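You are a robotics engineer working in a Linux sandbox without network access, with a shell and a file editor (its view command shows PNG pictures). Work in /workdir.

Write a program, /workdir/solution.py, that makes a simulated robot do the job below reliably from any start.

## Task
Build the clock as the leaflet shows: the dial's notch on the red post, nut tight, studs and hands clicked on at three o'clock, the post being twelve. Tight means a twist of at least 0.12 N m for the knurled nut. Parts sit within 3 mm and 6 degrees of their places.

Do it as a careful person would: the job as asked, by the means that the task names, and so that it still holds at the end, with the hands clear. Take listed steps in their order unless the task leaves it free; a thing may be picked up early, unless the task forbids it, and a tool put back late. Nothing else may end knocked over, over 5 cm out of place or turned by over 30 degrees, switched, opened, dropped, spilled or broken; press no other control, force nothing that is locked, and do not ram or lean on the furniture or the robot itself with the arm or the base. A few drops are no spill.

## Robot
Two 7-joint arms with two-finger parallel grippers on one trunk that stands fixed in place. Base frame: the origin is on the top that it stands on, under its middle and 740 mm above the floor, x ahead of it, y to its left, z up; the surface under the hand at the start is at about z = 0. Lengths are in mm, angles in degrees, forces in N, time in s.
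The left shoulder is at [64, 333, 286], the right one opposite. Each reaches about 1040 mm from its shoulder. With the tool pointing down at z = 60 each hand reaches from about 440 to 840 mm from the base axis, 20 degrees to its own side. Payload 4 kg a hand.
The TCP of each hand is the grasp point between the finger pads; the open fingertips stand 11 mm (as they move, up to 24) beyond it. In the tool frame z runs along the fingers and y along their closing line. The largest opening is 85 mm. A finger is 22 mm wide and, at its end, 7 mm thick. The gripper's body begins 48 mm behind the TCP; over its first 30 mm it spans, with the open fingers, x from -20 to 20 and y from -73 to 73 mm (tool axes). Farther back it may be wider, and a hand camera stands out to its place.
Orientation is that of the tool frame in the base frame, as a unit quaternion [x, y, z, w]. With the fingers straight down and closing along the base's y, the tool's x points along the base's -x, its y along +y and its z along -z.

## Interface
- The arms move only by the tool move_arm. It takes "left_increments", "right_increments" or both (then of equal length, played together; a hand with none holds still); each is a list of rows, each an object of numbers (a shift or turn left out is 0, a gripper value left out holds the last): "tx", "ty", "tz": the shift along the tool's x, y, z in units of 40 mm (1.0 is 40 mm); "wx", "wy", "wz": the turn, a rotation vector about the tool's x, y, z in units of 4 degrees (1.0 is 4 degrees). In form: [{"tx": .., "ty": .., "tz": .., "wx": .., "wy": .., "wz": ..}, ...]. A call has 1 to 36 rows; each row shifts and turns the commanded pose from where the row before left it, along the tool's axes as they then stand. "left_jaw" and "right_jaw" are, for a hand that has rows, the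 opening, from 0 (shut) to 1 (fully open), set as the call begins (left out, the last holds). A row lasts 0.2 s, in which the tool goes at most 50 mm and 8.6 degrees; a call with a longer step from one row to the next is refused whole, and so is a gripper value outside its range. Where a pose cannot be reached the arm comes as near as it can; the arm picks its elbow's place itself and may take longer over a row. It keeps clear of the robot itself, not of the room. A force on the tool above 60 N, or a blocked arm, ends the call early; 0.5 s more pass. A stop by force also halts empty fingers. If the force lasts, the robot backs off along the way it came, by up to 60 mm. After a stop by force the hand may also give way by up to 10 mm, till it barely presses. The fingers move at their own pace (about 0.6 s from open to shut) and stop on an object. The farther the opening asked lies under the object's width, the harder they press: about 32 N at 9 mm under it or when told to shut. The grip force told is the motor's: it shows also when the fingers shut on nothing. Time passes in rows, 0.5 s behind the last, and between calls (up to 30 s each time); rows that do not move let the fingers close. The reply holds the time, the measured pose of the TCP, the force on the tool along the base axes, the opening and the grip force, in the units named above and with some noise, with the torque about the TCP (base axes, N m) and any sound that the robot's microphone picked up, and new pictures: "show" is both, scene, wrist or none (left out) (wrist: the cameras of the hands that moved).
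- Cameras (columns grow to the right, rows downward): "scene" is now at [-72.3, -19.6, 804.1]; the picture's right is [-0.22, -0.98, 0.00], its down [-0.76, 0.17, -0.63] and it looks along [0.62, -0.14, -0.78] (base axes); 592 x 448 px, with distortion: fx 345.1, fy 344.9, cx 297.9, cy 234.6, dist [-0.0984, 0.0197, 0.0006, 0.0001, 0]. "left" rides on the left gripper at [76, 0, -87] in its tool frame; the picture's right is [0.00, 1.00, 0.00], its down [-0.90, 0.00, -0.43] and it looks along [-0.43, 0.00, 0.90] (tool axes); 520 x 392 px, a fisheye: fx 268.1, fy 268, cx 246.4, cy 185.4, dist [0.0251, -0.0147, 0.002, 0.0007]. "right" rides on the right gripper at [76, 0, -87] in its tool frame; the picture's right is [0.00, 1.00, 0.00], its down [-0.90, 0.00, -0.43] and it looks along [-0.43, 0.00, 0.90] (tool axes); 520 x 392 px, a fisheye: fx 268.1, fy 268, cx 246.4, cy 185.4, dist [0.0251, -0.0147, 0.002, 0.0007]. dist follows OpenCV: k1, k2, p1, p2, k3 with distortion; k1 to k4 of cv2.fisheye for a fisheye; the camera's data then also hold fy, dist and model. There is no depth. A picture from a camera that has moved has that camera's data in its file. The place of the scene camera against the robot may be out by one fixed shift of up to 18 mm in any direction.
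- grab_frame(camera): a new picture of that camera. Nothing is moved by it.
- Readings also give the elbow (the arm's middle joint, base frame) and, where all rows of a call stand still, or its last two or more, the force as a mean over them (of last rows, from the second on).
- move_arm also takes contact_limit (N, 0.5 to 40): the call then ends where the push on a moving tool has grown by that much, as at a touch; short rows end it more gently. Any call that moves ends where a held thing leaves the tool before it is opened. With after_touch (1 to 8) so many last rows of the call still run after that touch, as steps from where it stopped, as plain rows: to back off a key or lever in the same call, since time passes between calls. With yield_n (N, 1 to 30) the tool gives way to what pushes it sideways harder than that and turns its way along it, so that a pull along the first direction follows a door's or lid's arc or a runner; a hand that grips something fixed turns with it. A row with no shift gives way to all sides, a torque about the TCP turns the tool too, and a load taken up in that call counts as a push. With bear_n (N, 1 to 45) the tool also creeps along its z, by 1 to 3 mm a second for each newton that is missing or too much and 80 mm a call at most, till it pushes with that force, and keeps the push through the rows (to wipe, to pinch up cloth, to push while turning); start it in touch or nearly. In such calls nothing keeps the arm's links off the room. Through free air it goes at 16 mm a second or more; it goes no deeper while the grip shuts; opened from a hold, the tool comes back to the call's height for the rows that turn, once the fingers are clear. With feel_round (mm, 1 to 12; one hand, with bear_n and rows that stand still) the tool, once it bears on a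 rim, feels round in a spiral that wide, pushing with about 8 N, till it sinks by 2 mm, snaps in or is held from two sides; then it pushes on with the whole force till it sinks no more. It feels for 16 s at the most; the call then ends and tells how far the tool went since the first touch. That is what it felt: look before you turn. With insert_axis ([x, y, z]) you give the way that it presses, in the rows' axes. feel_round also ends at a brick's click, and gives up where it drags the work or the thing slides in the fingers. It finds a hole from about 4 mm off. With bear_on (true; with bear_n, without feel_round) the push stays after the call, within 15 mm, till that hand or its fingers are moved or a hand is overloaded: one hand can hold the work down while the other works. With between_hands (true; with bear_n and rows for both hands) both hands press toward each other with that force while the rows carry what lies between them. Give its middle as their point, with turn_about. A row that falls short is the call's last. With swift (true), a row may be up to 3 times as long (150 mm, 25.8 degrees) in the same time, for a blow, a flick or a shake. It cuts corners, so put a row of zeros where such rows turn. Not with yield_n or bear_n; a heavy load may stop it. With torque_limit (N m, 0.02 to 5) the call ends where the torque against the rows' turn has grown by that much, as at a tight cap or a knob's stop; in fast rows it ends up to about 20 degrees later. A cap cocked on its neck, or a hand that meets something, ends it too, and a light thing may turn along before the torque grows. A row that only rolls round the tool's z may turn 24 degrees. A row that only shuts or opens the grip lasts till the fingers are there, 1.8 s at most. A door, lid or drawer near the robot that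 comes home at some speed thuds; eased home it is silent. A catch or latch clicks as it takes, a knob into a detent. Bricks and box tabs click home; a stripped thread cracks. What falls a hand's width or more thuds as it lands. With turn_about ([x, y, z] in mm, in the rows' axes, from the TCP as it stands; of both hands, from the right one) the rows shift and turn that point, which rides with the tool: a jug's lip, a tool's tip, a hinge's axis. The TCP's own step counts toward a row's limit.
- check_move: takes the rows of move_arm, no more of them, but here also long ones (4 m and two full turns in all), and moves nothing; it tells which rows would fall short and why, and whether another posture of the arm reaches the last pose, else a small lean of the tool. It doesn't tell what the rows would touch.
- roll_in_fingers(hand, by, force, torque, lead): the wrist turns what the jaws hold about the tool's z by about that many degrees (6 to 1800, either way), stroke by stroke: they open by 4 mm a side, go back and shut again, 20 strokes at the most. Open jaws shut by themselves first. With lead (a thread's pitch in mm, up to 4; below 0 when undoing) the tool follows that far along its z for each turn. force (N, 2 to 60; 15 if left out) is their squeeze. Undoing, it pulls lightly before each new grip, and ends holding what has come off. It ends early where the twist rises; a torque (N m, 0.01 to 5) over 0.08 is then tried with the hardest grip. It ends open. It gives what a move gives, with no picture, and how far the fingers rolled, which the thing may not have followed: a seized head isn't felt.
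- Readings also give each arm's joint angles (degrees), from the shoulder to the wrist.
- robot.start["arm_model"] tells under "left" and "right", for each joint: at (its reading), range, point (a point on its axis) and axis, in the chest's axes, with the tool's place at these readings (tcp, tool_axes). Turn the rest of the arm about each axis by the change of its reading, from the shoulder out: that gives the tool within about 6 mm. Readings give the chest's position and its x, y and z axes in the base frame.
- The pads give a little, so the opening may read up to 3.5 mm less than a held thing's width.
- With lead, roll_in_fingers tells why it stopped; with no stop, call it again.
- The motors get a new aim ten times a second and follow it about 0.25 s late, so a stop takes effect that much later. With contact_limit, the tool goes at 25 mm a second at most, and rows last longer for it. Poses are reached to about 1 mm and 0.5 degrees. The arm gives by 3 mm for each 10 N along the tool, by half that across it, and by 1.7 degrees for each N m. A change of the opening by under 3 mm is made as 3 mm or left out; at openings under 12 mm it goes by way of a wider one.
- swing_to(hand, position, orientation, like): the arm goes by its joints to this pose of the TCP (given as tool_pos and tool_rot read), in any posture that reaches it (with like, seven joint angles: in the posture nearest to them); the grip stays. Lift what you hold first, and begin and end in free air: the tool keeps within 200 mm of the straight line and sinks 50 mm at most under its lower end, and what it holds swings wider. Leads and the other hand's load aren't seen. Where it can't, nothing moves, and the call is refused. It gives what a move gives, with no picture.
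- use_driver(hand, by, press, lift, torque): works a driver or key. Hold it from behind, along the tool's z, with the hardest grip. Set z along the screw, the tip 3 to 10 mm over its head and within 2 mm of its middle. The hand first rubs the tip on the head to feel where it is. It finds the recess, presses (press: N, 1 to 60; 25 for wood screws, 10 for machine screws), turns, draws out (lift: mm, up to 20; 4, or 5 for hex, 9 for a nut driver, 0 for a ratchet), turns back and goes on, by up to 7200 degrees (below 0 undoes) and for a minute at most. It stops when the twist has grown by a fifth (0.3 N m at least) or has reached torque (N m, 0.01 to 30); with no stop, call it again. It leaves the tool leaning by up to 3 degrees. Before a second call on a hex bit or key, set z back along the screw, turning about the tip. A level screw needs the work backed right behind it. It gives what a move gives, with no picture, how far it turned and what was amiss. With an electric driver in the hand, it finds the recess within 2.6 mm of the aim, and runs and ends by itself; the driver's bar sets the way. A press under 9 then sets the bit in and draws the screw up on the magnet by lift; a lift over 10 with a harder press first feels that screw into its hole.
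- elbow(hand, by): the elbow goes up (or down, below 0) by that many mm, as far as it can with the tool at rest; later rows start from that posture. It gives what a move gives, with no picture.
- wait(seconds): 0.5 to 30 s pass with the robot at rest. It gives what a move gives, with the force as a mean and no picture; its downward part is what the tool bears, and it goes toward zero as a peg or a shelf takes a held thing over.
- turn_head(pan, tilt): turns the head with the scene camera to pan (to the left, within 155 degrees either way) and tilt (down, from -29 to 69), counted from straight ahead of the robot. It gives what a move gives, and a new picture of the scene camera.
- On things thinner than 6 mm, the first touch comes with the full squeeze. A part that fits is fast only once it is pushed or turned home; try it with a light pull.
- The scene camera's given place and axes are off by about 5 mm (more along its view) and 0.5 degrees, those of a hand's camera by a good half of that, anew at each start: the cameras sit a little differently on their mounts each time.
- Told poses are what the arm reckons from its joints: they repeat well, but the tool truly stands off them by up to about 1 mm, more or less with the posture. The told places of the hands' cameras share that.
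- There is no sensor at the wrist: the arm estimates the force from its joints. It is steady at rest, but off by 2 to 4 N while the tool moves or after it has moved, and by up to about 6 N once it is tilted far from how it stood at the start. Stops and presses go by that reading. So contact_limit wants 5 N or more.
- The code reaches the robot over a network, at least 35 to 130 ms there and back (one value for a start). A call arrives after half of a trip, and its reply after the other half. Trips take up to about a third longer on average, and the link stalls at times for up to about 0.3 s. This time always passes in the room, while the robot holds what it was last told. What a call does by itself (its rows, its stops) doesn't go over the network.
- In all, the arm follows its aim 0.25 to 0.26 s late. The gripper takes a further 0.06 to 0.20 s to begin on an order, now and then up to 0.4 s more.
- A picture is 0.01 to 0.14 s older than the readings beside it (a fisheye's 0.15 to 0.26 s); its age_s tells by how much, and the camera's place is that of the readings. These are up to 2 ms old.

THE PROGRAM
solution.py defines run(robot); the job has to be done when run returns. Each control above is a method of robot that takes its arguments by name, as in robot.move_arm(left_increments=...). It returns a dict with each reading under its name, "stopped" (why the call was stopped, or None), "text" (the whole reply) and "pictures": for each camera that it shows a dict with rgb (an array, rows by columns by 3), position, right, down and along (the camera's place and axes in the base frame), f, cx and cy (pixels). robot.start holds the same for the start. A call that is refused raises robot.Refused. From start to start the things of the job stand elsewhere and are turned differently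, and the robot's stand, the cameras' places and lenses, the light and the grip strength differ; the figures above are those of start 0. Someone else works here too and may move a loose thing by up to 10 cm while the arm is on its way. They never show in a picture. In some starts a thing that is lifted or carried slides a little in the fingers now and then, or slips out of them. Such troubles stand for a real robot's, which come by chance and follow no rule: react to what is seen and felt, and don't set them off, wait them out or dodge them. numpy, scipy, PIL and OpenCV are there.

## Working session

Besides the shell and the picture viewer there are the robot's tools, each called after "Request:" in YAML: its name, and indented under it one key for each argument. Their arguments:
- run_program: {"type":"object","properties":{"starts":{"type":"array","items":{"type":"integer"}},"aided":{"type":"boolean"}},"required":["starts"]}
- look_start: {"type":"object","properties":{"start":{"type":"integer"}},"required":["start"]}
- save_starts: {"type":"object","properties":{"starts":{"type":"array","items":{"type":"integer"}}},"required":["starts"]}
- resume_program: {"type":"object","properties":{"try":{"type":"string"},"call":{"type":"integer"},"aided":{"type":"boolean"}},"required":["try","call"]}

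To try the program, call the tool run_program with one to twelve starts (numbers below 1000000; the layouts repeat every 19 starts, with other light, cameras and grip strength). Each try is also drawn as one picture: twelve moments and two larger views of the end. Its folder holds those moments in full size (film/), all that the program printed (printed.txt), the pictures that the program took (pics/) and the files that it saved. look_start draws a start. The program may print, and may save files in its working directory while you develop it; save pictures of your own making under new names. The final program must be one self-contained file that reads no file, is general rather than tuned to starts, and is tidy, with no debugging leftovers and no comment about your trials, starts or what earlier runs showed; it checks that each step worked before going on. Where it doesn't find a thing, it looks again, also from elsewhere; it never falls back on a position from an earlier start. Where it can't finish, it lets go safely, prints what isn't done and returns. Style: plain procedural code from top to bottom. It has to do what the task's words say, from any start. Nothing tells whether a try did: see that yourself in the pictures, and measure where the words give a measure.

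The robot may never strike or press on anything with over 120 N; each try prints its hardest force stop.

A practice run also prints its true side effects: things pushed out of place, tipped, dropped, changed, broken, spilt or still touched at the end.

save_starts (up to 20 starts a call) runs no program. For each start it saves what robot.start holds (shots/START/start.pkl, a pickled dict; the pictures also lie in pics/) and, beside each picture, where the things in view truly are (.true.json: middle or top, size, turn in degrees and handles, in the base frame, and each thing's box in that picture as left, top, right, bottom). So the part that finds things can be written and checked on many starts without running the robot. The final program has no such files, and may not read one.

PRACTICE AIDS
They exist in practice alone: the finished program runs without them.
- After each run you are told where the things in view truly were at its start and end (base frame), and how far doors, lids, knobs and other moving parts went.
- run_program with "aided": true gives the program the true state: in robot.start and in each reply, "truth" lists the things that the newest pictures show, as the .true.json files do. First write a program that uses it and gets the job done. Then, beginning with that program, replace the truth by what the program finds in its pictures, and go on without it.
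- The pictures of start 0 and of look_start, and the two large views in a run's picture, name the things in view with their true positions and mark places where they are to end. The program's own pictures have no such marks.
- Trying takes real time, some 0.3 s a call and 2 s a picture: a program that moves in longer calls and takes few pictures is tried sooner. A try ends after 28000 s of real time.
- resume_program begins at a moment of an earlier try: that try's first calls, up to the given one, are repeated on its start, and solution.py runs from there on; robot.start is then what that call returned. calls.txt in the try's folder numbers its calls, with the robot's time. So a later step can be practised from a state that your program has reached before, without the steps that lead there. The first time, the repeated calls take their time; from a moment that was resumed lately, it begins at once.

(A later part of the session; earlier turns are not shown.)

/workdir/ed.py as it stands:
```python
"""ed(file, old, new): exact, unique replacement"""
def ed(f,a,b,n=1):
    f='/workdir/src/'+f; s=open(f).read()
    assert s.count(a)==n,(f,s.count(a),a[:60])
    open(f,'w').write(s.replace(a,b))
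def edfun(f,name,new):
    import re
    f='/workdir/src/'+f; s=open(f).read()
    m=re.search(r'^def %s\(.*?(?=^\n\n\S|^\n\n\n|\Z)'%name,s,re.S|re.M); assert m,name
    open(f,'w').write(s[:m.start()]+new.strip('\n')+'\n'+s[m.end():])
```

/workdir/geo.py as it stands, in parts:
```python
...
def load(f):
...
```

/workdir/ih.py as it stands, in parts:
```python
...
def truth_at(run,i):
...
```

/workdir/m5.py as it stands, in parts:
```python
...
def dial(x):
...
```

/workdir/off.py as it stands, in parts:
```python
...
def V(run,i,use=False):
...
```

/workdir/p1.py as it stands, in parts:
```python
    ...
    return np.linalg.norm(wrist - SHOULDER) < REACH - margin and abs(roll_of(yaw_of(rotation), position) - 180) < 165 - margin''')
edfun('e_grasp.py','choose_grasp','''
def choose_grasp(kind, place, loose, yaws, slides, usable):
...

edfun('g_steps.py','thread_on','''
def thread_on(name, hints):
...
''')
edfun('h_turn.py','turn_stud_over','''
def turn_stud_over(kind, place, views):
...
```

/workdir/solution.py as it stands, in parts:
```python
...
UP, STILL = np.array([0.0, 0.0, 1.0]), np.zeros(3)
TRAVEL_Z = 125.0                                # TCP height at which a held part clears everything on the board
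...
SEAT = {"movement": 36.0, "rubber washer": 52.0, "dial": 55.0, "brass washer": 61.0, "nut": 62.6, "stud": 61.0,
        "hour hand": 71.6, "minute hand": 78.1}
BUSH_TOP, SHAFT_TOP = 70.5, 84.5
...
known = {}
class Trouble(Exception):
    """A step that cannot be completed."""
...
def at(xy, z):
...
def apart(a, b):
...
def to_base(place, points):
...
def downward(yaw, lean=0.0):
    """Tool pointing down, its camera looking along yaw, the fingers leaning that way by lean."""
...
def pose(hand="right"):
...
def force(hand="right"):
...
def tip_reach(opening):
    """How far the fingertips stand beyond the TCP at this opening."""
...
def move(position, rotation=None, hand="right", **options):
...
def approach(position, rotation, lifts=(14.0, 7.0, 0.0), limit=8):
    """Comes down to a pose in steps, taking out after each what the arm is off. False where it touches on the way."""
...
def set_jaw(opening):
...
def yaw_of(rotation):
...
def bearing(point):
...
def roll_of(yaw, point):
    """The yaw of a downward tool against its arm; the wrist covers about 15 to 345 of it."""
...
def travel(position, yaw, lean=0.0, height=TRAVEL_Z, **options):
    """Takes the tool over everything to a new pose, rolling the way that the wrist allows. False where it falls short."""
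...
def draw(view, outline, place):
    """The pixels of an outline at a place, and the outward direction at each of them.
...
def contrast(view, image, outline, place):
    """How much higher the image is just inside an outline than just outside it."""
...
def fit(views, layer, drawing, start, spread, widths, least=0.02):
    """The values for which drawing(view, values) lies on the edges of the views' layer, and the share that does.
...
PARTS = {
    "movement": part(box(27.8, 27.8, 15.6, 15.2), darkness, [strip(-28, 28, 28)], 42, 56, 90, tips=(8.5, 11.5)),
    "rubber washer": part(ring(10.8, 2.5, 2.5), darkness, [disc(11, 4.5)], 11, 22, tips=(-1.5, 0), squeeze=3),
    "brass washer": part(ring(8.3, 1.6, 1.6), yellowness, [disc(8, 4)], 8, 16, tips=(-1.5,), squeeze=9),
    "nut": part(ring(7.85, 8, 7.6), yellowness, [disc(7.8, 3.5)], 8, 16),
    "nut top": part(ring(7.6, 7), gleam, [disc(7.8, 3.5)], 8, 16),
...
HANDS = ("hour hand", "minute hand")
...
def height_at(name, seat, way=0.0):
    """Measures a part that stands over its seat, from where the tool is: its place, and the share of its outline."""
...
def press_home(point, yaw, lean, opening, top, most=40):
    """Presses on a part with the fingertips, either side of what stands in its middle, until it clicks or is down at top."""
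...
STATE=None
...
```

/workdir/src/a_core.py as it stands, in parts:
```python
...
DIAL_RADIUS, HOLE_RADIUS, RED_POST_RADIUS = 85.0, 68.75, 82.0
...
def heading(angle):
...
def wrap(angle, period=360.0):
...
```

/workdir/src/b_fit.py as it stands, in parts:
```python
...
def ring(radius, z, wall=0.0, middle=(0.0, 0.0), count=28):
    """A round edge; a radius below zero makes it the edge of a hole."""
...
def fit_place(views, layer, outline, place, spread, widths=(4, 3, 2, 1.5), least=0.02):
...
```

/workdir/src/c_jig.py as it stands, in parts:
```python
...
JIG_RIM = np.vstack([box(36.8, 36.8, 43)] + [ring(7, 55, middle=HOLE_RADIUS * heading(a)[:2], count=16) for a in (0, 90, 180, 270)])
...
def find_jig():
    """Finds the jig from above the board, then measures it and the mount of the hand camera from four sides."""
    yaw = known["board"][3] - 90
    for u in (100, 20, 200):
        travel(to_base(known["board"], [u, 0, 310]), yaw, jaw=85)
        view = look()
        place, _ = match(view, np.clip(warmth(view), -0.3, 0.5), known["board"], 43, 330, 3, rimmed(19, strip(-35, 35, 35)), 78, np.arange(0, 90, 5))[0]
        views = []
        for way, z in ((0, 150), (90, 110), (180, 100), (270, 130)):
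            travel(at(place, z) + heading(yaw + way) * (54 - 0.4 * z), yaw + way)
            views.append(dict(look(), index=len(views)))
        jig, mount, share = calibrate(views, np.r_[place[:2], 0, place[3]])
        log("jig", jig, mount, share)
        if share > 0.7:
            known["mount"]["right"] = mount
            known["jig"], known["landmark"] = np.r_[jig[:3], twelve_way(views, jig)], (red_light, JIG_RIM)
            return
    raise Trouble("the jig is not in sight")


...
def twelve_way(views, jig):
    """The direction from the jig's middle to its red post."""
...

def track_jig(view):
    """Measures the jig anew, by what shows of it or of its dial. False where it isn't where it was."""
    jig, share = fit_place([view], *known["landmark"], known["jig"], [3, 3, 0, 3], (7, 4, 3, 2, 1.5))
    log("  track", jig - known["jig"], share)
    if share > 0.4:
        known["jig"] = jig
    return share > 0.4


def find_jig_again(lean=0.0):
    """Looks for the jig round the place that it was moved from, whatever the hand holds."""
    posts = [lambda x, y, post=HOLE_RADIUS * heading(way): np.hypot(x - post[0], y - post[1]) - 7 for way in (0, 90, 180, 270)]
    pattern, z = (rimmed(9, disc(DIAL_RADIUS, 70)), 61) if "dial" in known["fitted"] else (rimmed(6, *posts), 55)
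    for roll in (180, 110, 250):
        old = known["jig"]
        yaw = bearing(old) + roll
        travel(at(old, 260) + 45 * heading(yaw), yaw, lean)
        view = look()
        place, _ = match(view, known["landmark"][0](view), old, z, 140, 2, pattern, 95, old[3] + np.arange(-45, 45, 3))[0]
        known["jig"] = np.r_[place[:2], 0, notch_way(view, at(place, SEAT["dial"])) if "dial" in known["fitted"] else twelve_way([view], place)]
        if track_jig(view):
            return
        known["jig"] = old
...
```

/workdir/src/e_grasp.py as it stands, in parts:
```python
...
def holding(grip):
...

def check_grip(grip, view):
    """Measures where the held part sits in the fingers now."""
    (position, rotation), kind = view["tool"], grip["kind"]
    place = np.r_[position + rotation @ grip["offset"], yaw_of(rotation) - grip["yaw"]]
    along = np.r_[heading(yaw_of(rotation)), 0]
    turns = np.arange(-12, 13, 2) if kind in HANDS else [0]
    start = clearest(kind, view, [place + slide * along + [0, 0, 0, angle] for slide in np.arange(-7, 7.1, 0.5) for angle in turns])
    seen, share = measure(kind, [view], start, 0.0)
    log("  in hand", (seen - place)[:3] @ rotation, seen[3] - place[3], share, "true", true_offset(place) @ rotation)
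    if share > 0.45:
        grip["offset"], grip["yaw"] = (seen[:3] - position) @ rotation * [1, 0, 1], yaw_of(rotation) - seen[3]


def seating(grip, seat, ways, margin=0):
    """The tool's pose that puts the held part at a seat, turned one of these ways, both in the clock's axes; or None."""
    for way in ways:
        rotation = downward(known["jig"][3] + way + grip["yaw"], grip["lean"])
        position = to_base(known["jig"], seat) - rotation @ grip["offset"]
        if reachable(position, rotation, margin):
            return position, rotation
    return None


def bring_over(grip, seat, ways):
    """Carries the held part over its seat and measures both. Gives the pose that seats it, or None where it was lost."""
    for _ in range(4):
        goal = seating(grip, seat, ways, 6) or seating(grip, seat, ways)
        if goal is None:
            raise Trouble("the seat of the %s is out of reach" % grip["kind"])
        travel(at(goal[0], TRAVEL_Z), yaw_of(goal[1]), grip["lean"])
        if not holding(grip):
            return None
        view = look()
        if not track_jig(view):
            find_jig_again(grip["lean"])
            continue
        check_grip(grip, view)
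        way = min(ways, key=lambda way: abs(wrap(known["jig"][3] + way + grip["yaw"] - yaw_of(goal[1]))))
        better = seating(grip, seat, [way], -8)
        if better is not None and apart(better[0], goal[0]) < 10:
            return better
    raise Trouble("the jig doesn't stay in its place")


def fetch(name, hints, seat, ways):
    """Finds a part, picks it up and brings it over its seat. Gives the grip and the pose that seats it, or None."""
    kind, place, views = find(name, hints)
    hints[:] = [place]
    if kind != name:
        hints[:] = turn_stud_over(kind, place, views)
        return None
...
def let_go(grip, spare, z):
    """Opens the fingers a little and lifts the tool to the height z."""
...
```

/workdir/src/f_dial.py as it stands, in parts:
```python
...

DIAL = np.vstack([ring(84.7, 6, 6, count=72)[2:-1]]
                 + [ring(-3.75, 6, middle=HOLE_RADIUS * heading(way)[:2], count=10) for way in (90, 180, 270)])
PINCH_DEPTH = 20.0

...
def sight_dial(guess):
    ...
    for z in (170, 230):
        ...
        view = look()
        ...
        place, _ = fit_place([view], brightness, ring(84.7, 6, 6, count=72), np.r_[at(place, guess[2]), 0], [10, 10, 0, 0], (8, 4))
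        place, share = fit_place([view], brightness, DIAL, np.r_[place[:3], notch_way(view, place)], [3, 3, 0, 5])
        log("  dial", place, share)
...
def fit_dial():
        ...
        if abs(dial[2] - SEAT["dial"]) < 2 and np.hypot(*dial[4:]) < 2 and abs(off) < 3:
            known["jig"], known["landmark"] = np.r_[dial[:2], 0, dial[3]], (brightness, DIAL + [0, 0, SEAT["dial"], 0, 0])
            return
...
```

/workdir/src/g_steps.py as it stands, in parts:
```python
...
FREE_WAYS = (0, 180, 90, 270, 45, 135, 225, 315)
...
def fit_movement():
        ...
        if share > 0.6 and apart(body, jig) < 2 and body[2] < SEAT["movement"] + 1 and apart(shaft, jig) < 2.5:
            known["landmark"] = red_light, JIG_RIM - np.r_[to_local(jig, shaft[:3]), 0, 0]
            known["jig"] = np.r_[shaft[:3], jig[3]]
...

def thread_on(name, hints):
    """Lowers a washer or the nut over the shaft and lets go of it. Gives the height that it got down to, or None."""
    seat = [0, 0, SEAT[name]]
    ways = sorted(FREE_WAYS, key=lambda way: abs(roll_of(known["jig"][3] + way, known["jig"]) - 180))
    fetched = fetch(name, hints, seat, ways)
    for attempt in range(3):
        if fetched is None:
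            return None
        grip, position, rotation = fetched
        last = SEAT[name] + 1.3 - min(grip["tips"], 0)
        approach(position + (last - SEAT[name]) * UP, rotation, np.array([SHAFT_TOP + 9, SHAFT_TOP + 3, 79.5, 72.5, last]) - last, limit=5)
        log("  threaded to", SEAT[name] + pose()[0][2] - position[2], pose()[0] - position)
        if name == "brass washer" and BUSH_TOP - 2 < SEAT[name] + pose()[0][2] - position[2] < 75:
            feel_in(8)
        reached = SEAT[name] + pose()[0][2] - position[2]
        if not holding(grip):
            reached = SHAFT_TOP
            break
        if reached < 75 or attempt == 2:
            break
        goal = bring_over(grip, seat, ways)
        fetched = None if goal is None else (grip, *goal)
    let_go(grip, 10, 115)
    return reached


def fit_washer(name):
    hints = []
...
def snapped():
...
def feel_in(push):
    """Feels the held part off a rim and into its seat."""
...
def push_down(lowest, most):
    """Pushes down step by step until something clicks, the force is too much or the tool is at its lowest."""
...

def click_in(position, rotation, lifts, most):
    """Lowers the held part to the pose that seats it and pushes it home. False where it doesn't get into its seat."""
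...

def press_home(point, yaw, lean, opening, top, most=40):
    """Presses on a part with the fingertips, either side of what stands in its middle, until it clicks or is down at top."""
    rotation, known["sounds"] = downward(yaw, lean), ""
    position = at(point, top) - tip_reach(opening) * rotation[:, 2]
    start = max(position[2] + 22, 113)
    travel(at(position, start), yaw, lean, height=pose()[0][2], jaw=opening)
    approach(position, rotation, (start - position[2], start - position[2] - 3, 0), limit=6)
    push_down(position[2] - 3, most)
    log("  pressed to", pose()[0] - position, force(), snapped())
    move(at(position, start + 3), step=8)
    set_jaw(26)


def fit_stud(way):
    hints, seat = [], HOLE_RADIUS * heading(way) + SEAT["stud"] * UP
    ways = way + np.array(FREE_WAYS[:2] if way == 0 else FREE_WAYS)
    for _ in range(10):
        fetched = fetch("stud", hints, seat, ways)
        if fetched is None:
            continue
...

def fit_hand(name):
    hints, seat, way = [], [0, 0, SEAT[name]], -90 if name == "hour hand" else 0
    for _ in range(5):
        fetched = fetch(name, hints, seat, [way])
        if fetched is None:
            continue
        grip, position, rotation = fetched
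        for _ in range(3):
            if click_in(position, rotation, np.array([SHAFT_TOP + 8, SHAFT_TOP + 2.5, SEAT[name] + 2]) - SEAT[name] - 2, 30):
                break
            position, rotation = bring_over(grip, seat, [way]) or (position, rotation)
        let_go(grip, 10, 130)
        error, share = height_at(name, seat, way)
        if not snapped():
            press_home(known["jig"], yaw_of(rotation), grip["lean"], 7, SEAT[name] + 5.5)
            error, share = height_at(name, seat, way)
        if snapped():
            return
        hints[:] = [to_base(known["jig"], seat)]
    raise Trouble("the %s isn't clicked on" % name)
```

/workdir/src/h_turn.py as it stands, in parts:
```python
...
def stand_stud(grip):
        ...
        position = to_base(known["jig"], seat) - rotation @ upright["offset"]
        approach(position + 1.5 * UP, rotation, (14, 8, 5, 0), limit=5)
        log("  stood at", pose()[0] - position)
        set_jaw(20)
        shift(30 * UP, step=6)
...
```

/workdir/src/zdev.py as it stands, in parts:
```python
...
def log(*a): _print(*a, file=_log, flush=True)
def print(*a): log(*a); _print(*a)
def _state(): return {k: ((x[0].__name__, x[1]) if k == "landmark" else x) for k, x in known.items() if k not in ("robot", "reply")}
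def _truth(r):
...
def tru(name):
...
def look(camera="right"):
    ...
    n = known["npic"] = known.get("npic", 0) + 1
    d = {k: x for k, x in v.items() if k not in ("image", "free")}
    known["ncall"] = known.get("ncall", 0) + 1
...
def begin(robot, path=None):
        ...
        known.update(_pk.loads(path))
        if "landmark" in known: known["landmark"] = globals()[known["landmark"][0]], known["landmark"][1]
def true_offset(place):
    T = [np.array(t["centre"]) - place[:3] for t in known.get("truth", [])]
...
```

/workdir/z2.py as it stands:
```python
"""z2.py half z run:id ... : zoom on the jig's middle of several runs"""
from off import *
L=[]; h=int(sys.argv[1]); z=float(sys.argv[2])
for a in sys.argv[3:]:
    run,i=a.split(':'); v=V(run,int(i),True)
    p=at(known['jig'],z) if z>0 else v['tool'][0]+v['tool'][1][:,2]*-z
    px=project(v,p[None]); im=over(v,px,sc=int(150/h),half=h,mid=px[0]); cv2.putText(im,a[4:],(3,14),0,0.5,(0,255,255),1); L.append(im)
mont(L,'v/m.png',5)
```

```bash
cd /workdir && cat > build.py <<'E'
"""build.py exp.py [run label|picNo]: solution.py = src + dev hooks + experiment"""
import sys,glob,pickle
s=''.join(open(f).read() for f in sorted(glob.glob('/workdir/src/[a-y]_*.py')))
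if len(sys.argv)>1:
    s+='\n'+open('/workdir/src/zdev.py').read()
    st=None
    if len(sys.argv)>2:
        R=glob.glob(f'/workdir/runs/{sys.argv[2]}')[0]
        d=pickle.load(open(f'{R}/v{int(sys.argv[3]):03d}.pkl','rb'))['known'] if sys.argv[3].isdigit() else pickle.load(open(f'{R}/state_{sys.argv[3]}.pkl','rb'))
        d.pop('aim',None); d.pop('truth',None)
        st=pickle.dumps(d); print('resume at call',d['ncall'])
    s+=f'\nSTATE={st!r}\n'+open(sys.argv[1]).read()
open('/workdir/solution.py','w').write(s.rstrip('\n')+'\n')
compile(s,'solution.py','exec')
E
cat > x1.py <<'E'
def run(robot):
    begin(robot,STATE)
    look()
    for way in (180,):
        press_home(known["jig"], bearing(known["jig"]) + way, 0, 11, 55, 6)
        print(height_at("rubber washer",[0,0,52]), tru("rubber washer"))
    press_home(known["jig"], bearing(known["jig"]) + 130, 0, 11, 53, 6)
    print(height_at("rubber washer",[0,0,52]), [(t['centre'],t['tilt']) for t in tru("rubber washer")])
E
python build.py x1.py 021_start4 20
```

```text
resume at call 61
```

Request:
resume_program:
  try: "021_start4"
  call: 60
  aided: true

```text
start 4: the program ran to its end; ended at 115 s after 21 calls; force stops 0; side effects: none; picture: runs/022_start4/film.png
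truly, at the start (base frame, mm): clock jig middle [645.0, -472.0, 38.0], turned 135.0 degrees; clock movement middle [680.0, -309.0, 30.0], turned 43.0 degrees; rubber washer middle [557.0, -214.0, 17.0], turned 135.0 degrees; poured dial middle [808.0, -627.0, 39.0], turned 100.0 degrees; brass washer middle [522.0, -178.0, 17.0], turned 135.0 degrees; knurled nut middle [602.0, -361.0, 10.0], turned -148.0 degrees; hour stud middle [578.0, -266.0, 13.0], turned 80.0 degrees; hour stud middle [539.0, -174.0, 13.0], turned 161.0 degrees; hour stud middle [509.0, -224.0, 13.0], turned -88.0 degrees; hour stud middle [475.0, -177.0, 13.0], turned -171.0 degrees; hour hand middle [477.0, -351.0, 21.0], turned 135.0 degrees; minute hand middle [432.0, -383.0, 21.0], turned 45.0 degrees; leaflet middle [425.0, -639.0, 133.0], turned 140.0 degrees; clock work board middle [665.0, -452.0, 18.0], turned 135.0 degrees
truly, at the end (base frame, mm): clock jig middle [645.0, -472.0, 38.0], turned 135.0 degrees; clock movement middle [649.0, -468.0, 60.0], turned -135.0 degrees; rubber washer middle [649.0, -469.0, 54.0], turned 29.0 degrees; poured dial middle [808.0, -627.0, 39.0], turned 100.0 degrees; brass washer middle [522.0, -178.0, 17.0], turned 135.0 degrees; knurled nut middle [602.0, -361.0, 10.0], turned -148.0 degrees; hour stud middle [578.0, -266.0, 13.0], turned 80.0 degrees; hour stud middle [539.0, -174.0, 13.0], turned 161.0 degrees; hour stud middle [509.0, -224.0, 13.0], turned -88.0 degrees; hour stud middle [475.0, -177.0, 13.0], turned -171.0 degrees; hour hand middle [477.0, -351.0, 21.0], turned 135.0 degrees; minute hand middle [432.0, -383.0, 21.0], turned 45.0 degrees; clock work board middle [665.0, -452.0, 18.0], turned 135.0 degrees; leaflet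 middle [425.0, -639.0, 133.0], turned 140.0 degrees
(array([ 0.41, -0.4 , -0.32,  0.  ]), 0.39285714285714285) [{'name': 'rubber washer', 'centre': [649.0, -469.0, 54.0], 'size': [22.0, 22.0, 2.0], 'yaw': 29.0, 'tilt': 0, 'foot_top_z': [53.0, 55.0]}]
(array([0.03, 0.02, 9.03, 0.  ]), 0.10714285714285714) [([649.0, -469.0, 54.0], 0)]
```

```bash
cd /workdir && cut -c1-150 runs/022_start4/log.txt | grep -v pic; python z2.py 40 58 022_start4:21 022_start4:22 022_start4:23 021_start0:19 021_start0:20
```

```text
   [63] t90 {right: 5, right_jaw: 0.13} p[647.8, -467.5, 113.0] e[0.3 0.1 0. ] F[1.0, -0.3, -0.6] g10.4/0.0  
   [64] t90 {right: 1} p[647.8, -467.5, 113.1] e[0.3 0.1 0.1] F[1.0, -0.3, -0.5] g10.4/0.1  
   [65] t91 {right: 2, cl: 6} p[647.1, -467.4, 109.6] e[-0.2  0.3 -0.3] F[1.0, 0.0, -1.0] g10.4/0.2  
   [66] t94 {right: 13, cl: 6} p[646.6, -468.0, 79.1] e[-0.9 -0.1 -0.3] F[0.0, -0.2, 0.1] g10.4/0.0  
   [67] t95 {right: 2} p[646.8, -468.0, 79.0] e[-0.7 -0.1  1.1] F[-0.7, 0.1, 2.5] g10.4/0.0  
   [68] t96 {right: 2} p[646.9, -468.0, 79.0] e[-0.6 -0.1  2.6] F[-1.2, 0.2, 4.1] g10.4/0.1  
   [69] t97 {right: 2} p[647.3, -468.2, 79.1] e[-0.2 -0.3  4.2] F[-2.1, 0.4, 7.0] g10.4/0.0  
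  pressed to [-0.19 -0.56 -0.2 ] [-2.1  0.4  7. ] False
   [70] t99 {right: 6} p[647.0, -468.1, 116.5] e[-0.5 -0.5  0.5] F[0.8, -0.1, -0.5] g10.4/0.1  
   [71] t101 {right: 3, right_jaw: 0.31} p[646.9, -468.1, 116.4] e[-0.6 -0.5  0.4] F[0.7, -0.1, -0.6] g26.4/0.1  
  track [ 0.33  0.08  0.   -0.05] 1.0
  height rubber washer [ 0.41 -0.4  -0.32  0.  ] 0.39285714285714285
(array([ 0.41, -0.4 , -0.32,  0.  ]), 0.39285714285714285) [{'name': 'rubber washer', 'centre': [649.0, -469.0, 54.0], 'size': [22.0, 22.0, 2.0], 'yaw
   [73] t104 {right: 11, right_jaw: 0.13} p[646.8, -467.8, 112.5] e[-1.  -0.2 -0.5] F[0.7, 0.0, 0.0] g10.4/0.0  
   [74] t104 {right: 1} p[648.1, -467.3, 113.4] e[0.3 0.3 0.4] F[0.4, 0.3, -0.2] g10.4/0.0  
   [75] t105 {right: 2, cl: 6} p[648.3, -467.3, 109.8] e[0.7 0.5 0.1] F[-0.4, -1.3, 0.2] g10.4/0.1  
   [76] t109 {right: 14, cl: 6} p[647.6, -468.0, 79.1] e[ 0.2 -0.1  2. ] F[1.7, 0.1, 2.5] g10.4/0.0  
   [77] t110 {right: 2} p[647.8, -468.1, 79.1] e[ 0.4 -0.2  3.5] F[0.7, 0.3, 5.4] g10.4/0.0  
   [78] t111 {right: 2} p[648.0, -468.1, 79.0] e[ 0.6 -0.2  4.9] F[0.1, 0.5, 7.0] g10.4/0.0  
   [79] t112 {right: 2} p[648.1, -468.1, 79.0] e[ 0.7 -0.2  6.4] F[-0.7, 0.7, 8.6] g10.4/0.0  
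  pressed to [ 0.28 -0.53  1.7 ] [-0.7  0.7  8.6] False
   [80] t113 {right: 6} p[648.2, -467.7, 117.2] e[ 0.4 -0.1  1.2] F[0.7, 0.7, 0.0] g10.4/0.0  
   [81] t115 {right: 3, right_jaw: 0.31} p[648.2, -467.9, 116.2] e[ 0.4 -0.3  0.2] F[0.7, 0.6, -0.2] g26.4/0.1  
  track [-0.26  0.02  0.   -0.02] 0.9896907216494846
  height rubber washer [0.03 0.02 9.03 0.  ] 0.10714285714285714
(array([0.03, 0.02, 9.03, 0.  ]), 0.10714285714285714) [([649.0, -469.0, 54.0], 0)]
```

```bash
cd /workdir && cat > y2.py <<'E'
from ih import *
def blue_light(view): return np.sqrt(view["image"][...,2]/255)
def face(studded,r=5.9):
    return np.vstack([ring(84.7,61,6,count=72)[2:-1]]+[ring(-r,61,-7.6,HOLE_RADIUS*heading(w)[:2],16) if w in studded else ring(-3.75,61,0,HOLE_RADIUS*heading(w)[:2],10) for w in (0,90,180,270) if w or w in studded])
for run in sys.argv[1:]:
    rows=[]
    for f in sorted(glob.glob(f'runs/{run}/v*.pkl')):
        i=int(f[-7:-4]); v=V(run,i,True)
        if 'dial' not in known['fitted'] or v['who'][0] not in ('bring_over','height_at'): continue
        T=truth_at(run,i); d=[t for t in T if t[0]=='poured dial']
        if not d: continue
        st=list(known['studded'])
        if v['who']==['height_at','fit_stud']: continue
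        t=np.r_[d[0][1][:2],0,d[0][2]+90]
        a,sa=fit_place([v],brightness,DIAL+[0,0,55,0,0],known['jig'],[3,3,0,3],(7,4,3,2,1.5))
        b,sb=fit_place([v],blue_light,face(st),known['jig'],[3,3,0,3],(7,4,3,2,1.5))
        c,sc=fit_place([v],brightness,face(st),known['jig'],[3,3,0,3],(7,4,3,2,1.5))
        rows.append(np.r_[len(st),[x for p,s in ((a,sa),(b,sb),(c,sc)) for x in (*(p-t)[:2],wrap(p[3]-t[3]),s)]])
    rows=np.array(rows)
    for lo,hi in ((0,0),(1,3),(4,4)):
        m=rows[(rows[:,0]>=lo)&(rows[:,0]<=hi)][:,1:]
        print(run[4:],lo,len(m),'mean',m.mean(0).round(1),'sd',m.std(0).round(1))
E
python y2.py 021_start{0,7,12,1,18}
```

```text
start0 0 8 mean [ 0.7 -0.7  0.4  0.8  0.7 -0.7  1.   0.8  0.7 -0.7  0.4  0.8] sd [0.3 0.3 0.6 0.1 0.3 0.3 0.8 0.1 0.3 0.3 0.6 0.1]
start0 1 3 mean [ 1.1 -0.8  0.2  0.7  1.  -0.8  0.1  0.8  1.  -0.8  0.1  0.9] sd [0.2 0.3 0.3 0.  0.2 0.3 0.4 0.1 0.2 0.3 0.4 0. ]
start0 4 4 mean [ 0.3 -0.9 -2.4  0.7  0.4 -0.9 -0.4  0.8  0.4 -0.9 -0.4  0.8] sd [0.4 0.3 0.1 0.  0.4 0.3 0.  0.  0.4 0.3 0.  0. ]
start7 0 8 mean [-1.  -0.4  0.5  0.8 -1.  -0.4  0.4  0.9 -1.  -0.4  0.5  0.8] sd [0.3 0.2 0.5 0.  0.3 0.2 0.5 0.  0.3 0.2 0.5 0. ]
start7 1 3 mean [-0.6 -0.2 -0.3  0.8 -0.6 -0.1 -0.   0.8 -0.6 -0.1 -0.   0.8] sd [0.1 0.4 0.2 0.1 0.1 0.3 0.2 0.  0.1 0.3 0.1 0. ]
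start7 4 5 mean [-1.  -0.9 -2.2  0.7 -0.9 -0.9 -0.1  0.8 -0.9 -0.9 -0.1  0.9] sd [0.2 0.4 0.3 0.  0.2 0.4 0.  0.  0.2 0.4 0.  0. ]
start12 0 8 mean [-0.3 -1.8 -0.2  0.8 -0.3 -1.8 -0.1  0.8 -0.3 -1.8 -0.2  0.8] sd [0.3 0.4 0.4 0.  0.3 0.4 0.4 0.  0.3 0.4 0.4 0. ]
start12 1 3 mean [-0.1 -1.7 -0.5  0.7 -0.1 -1.7  0.1  0.9 -0.1 -1.7  0.1  0.9] sd [0.1 0.2 0.2 0.  0.1 0.2 0.2 0.  0.  0.2 0.2 0. ]
start12 4 5 mean [-0.6 -1.8  2.1  0.7 -0.6 -1.8 -0.1  0.8 -0.5 -1.7 -0.1  0.9] sd [0.3 0.2 0.2 0.  0.3 0.2 0.1 0.  0.3 0.2 0.1 0. ]
start1 0 8 mean [-0.5  0.4 -0.   0.9 -0.5  0.4  0.   0.9 -0.5  0.4 -0.   0.9] sd [0.5 0.6 0.4 0.  0.5 0.6 0.4 0.  0.5 0.6 0.4 0. ]
start1 1 3 mean [-0.3  0.1 -0.1  0.8 -0.3  0.   0.2  0.8 -0.2  0.   0.2  0.9] sd [0.5 0.7 0.3 0.  0.5 0.7 0.1 0.  0.5 0.7 0.1 0. ]
start1 4 5 mean [-0.3  0.2  2.2  0.7 -0.3  0.1 -0.1  0.8 -0.3  0.2 -0.2  0.9] sd [0.1 0.3 0.2 0.  0.2 0.3 0.2 0.  0.2 0.3 0.2 0. ]
start18 0 9 mean [-2.2 -0.9  0.6  0.8 -1.8 -0.7  0.1  0.8 -2.2 -0.9  0.6  0.8] sd [0.5 0.7 1.  0.2 1.2 0.2 0.5 0.2 0.5 0.7 1.  0.2]
start18 1 3 mean [-2.4 -0.9  1.   0.8 -2.4 -1.   0.8  0.8 -2.4 -1.   0.7  0.8] sd [0.3 0.6 0.8 0.  0.3 0.5 1.  0.1 0.3 0.5 1.  0. ]
start18 4 4 mean [-2.4 -0.7 -1.8  0.7 -2.4 -0.7  0.1  0.9 -2.4 -0.6  0.   0.9] sd [0.2 0.3 0.1 0.  0.2 0.2 0.1 0.  0.2 0.2 0.1 0. ]
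```

```bash
cd /workdir && cat > p2.py <<'E'
from ed import *
# landmark by state
ed('c_jig.py','''def track_jig(view):
    """Measures the jig anew, by what shows of it or of its dial. False where it isn't where it was."""
    jig, share = fit_place([view], *known["landmark"], known["jig"], [3, 3, 0, 3], (7, 4, 3, 2, 1.5))''',
'''def dial_outline(z=0.0):
    """The dial's rim, its holes and the studs that are in them."""
    holes = [ring(-3.75, z + 6, 0, HOLE_RADIUS * heading(way)[:2], 10) for way in (90, 180, 270) if way not in known["studded"]]
    studs = [ring(-5.9, z + 6, -7.6, HOLE_RADIUS * heading(way)[:2], 16) for way in known["studded"]]
    return np.vstack([ring(84.7, z + 6, 6, count=72)[2:-1]] + holes + studs)


def landmark():
    """What the jig is measured by: its dial once that is on, before that its wooden rim and its posts."""
    return (brightness, dial_outline(SEAT["dial"])) if "dial" in known["fitted"] else (red_light, known["rim"])


def track_jig(view):
    """Measures the jig anew. False where it isn't where it was."""
    jig, share = fit_place([view], *landmark(), known["jig"], [3, 3, 0, 3], (7, 4, 3, 2, 1.5))''')
ed('c_jig.py','''known["landmark"][0](view)''','''landmark()[0](view)''')
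ed('c_jig.py','''            known["jig"], known["landmark"] = np.r_[jig[:3], twelve_way(views, jig)], (red_light, JIG_RIM)''','''            known["jig"], known["rim"] = np.r_[jig[:3], twelve_way(views, jig)], JIG_RIM''')
ed('g_steps.py','''known["landmark"] = red_light, JIG_RIM - ''','''known["rim"] = JIG_RIM - ''')
ed('f_dial.py','''DIAL = np.vstack([ring(84.7, 6, 6, count=72)[2:-1]]
                 + [ring(-3.75, 6, middle=HOLE_RADIUS * heading(way)[:2], count=10) for way in (90, 180, 270)])
''','')
ed('f_dial.py','brightness, DIAL, ','brightness, dial_outline(), ',2)
ed('f_dial.py','''            known["jig"], known["landmark"] = np.r_[dial[:2], 0, dial[3]], (brightness, DIAL + [0, 0, SEAT["dial"], 0, 0])''','''            known["jig"] = np.r_[dial[:2], 0, dial[3]]''')
edfun('e_grasp.py','check_grip','''
def check_grip(grip, view):
    """Measures how far the held part has slid along the fingers' width, and how far a hand has turned."""
    (position, rotation), kind = view["tool"], grip["kind"]
    place = np.r_[position + rotation @ grip["offset"], yaw_of(rotation) - grip["yaw"]]
    layer, outline, along = PARTS[kind]["layer"], PARTS[kind]["outline"], heading(yaw_of(rotation))
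    if kind != "movement":
        view = dict(view, free=np.ones_like(view["free"]))
        outline = outline[10:] if kind in HANDS else outline[np.abs(np.cos(np.radians(outline[:, 3] - grip["yaw"]))) > 0.7]

    def moved(values):
        return place + np.r_[values[0] * along, values[1]]

    image, turns = layer(view), range(-12, 13, 2) if kind in HANDS else [0]
    start = max(product(np.arange(-7, 7.1, 0.5), turns), key=lambda values: contrast(view, image, outline, moved(values)))
    values, share = fit([view], layer, lambda view, values: draw(view, outline, moved(values)), start, [3, 6 * (kind in HANDS)], (3, 2, 2))
    log("  in hand", kind, values, share, "true", true_offset(place) @ along)
    if share > 0.3:
        seen = moved(values * [1 if abs(values[0]) > 1.5 else 0.4, 1])
        grip["offset"], grip["yaw"] = (seen[:3] - position) @ rotation, yaw_of(rotation) - seen[3]
''')
edfun('e_grasp.py','bring_over','''
def bring_over(grip, seat, ways):
    """Checks the grip over the plain board, then carries the part over its seat and measures the jig there.

    Gives the pose that seats the part, or None where it was lost."""
    for attempt in range(4):
        goal = seating(grip, seat, ways, 6) or seating(grip, seat, ways)
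        if goal is None:
            raise Trouble("the seat of the %s is out of reach" % grip["kind"])
        if attempt == 0:
            aside = at(known["jig"], TRAVEL_Z) + 160 * heading(known["board"][3])
            travel(aside, bearing(aside) + roll_of(yaw_of(goal[1]), goal[0]), grip["lean"])
            if holding(grip):
                check_grip(grip, look())
        if holding(grip):
            travel(at(goal[0], TRAVEL_Z), yaw_of(goal[1]), grip["lean"])
        if not holding(grip):
            return None
        if not track_jig(look()):
            find_jig_again(grip["lean"])
            continue
        way = min(ways, key=lambda way: abs(wrap(known["jig"][3] + way + grip["yaw"] - yaw_of(goal[1]))))
        better = seating(grip, seat, [way], -8)
        if better is not None and apart(better[0], goal[0]) < 12:
            return better
    raise Trouble("the jig doesn't stay in its place")
''')
edfun('g_steps.py','thread_on','''
def thread_on(name, hints):
    """Lowers a washer or the nut over the shaft and lets go of it.

    Gives the height at which it left the fingers, or None where it never got to the shaft."""
    seat = [0, 0, SEAT[name]]
    ways = sorted(FREE_WAYS, key=lambda way: abs(roll_of(known["jig"][3] + way, known["jig"]) - 180))
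    fetched = fetch(name, hints, seat, ways)
    for attempt in range(4):
        if fetched is None:
            return None
        grip, position, rotation = fetched
        last = SEAT[name] + 1.3 - min(grip["tips"], 0)
        approach(position + (last - SEAT[name]) * UP, rotation, np.array([SHAFT_TOP + 9, SHAFT_TOP + 3, 79.5, 72.5, last]) - last, limit=5)
        reached = SEAT[name] + pose()[0][2] - position[2]
        log("  threaded to", reached, pose()[0] - position)
        if holding(grip) and name != "rubber washer" and (75 if name == "nut" else BUSH_TOP - 2) < reached < 80:
            feel_in(8)
            reached = SEAT[name] + pose()[0][2] - position[2]
        if reached < 80 or not holding(grip) or attempt == 3:
            break
        goal = bring_over(grip, seat, ways)
        fetched = None if goal is None else (grip, *goal)
    let_go(grip, 10, 115)
    return reached
''')
edfun('g_steps.py','fit_washer','''
def settle(top):
    """Presses a washer down the shaft with the fingertips; gives how far above its proper top they come to rest."""
    for roll in (180, 130, 230, 90):
        track_jig(look())
        rest = press_home(known["jig"], bearing(known["jig"]) + roll, 0, 11, top, 5)
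        if rest < 1.3:
            return rest
    raise Trouble("a washer is stuck on the shaft")


def fit_washer(name):
    hints, top = [], SEAT[name] + (2.8 if name == "rubber washer" else 1.6)
    for _ in range(6):
        reached = thread_on(name, hints)
        if reached is not None and (reached < SEAT[name] + 5 or settle(top) > -0.9 or reached < SHAFT_TOP - 3):
            return
    raise Trouble("the %s isn't on the shaft" % name)
''')
edfun('g_steps.py','click_in','''
def lower_in(position, rotation, lifts):
    """Lowers the held part to just over the pose that seats it. False where it stays on the rim of its seat."""
    known["sounds"] = ""
    approach(position + 2 * UP, rotation, lifts, limit=5)
    log("  lowered to", pose()[0] - position)
    if 3.5 < pose()[0][2] - position[2] < 8:
        feel_in(9)
        log("  felt to", pose()[0] - position)
    return pose()[0][2] - position[2] <= 3.5
''')
edfun('g_steps.py','press_home','''
def press_home(point, yaw, lean, opening, top, most=40):
    """Presses on a part with the fingertips, either side of what stands in its middle, until it clicks or resists.

    Gives how far above the part's proper top they got to."""
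    rotation, known["sounds"] = downward(yaw, lean), ""
    position = at(point, top) - tip_reach(opening) * rotation[:, 2]
    start = max(position[2] + 22, 113)
    travel(at(position, start), yaw, lean, height=pose()[0][2], jaw=opening)
    approach(position, rotation, (start - position[2], start - position[2] - 3, 0), limit=6)
    if most < 8 and pose()[0][2] > position[2] + 4:
        feel_in(8)
    push_down(position[2] - 3, most)
    rest = pose()[0][2] - position[2]
    log("  pressed to", pose()[0] - position, force(), snapped())
    move(at(position, start + 3), step=8)
    set_jaw(26)
    return rest
''')
edfun('g_steps.py','fit_stud','''
def place_part(name, hints, seat, ways, lifts):
    """Fetches a stud or a hand and lowers it into its seat. Gives the grip and the pose that seats it, or None."""
    fetched = fetch(name, hints, seat, ways)
    for _ in range(4):
        if fetched is None or lower_in(*fetched[1:], lifts):
            return fetched
        goal = bring_over(fetched[0], seat, ways)
        fetched = None if goal is None else (fetched[0], *goal)
    raise Trouble("the %s doesn't go into its seat" % name)


def fit_stud(way):
    hints, seat = [], HOLE_RADIUS * heading(way) + SEAT["stud"] * UP
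    for _ in range(10):
        placed = place_part("stud", hints, seat, way + np.array(FREE_WAYS[:2] if way == 0 else FREE_WAYS), (16, 10, 5, 0))
        if placed is None:
            continue
        grip, position, rotation = placed
        push_down(position[2] - 1.5, 22)
        log("  pushed to", pose()[0] - position, force(), snapped())
        let_go(grip, 8, 115)
        if not snapped():
            press_home(to_base(known["jig"], seat), yaw_of(rotation) + 90 * (way == 0), grip["lean"], 0, SEAT["stud"] + 8)
        if snapped():
            known["studded"].append(way)
            return
        hints[:] = [to_base(known["jig"], seat)]
    raise Trouble("a stud isn't clicked in")
''')
edfun('g_steps.py','fit_hand','''
def fit_hand(name):
    hints, seat, way = [], [0, 0, SEAT[name]], -90 if name == "hour hand" else 0
    for _ in range(6):
        placed = place_part(name, hints, seat, [way], np.array([SHAFT_TOP + 8, SHAFT_TOP + 2.5, SEAT[name] + 2]) - SEAT[name] - 2)
        if placed is None:
            continue
        grip, position, rotation = placed
        push_down(position[2] - 1.5, 26)
        log("  pushed to", pose()[0] - position, force(), snapped())
        let_go(grip, 10, 130)
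        error, share = height_at(name, seat, way)
        if not snapped() and share > 0.4 and abs(error[3]) < 3.5:
            press_home(known["jig"], yaw_of(rotation), grip["lean"], 7, SEAT[name] + 5.5)
            error, share = height_at(name, seat, way)
        if snapped():
            return
        hints[:] = [to_base(known["jig"], seat)]
    raise Trouble("the %s isn't clicked on" % name)
''')
ed('h_turn.py','''        approach(position + 1.5 * UP, rotation, (14, 8, 5, 0), limit=5)
        log("  stood at", pose()[0] - position)
''','''        lower_in(position, rotation, (14, 8, 5, 0))
        log("  stood at", pose()[0] - position)
''')
ed('zdev.py','''{k: ((x[0].__name__, x[1]) if k == "landmark" else x) for''','''{k: x for''')
ed('zdev.py','''        if "landmark" in known: known["landmark"] = globals()[known["landmark"][0]], known["landmark"][1]
''','')
E
python p2.py && python build.py full.py && python -m pyflakes solution.py
```

```text
python3.13: No module named pyflakes
```

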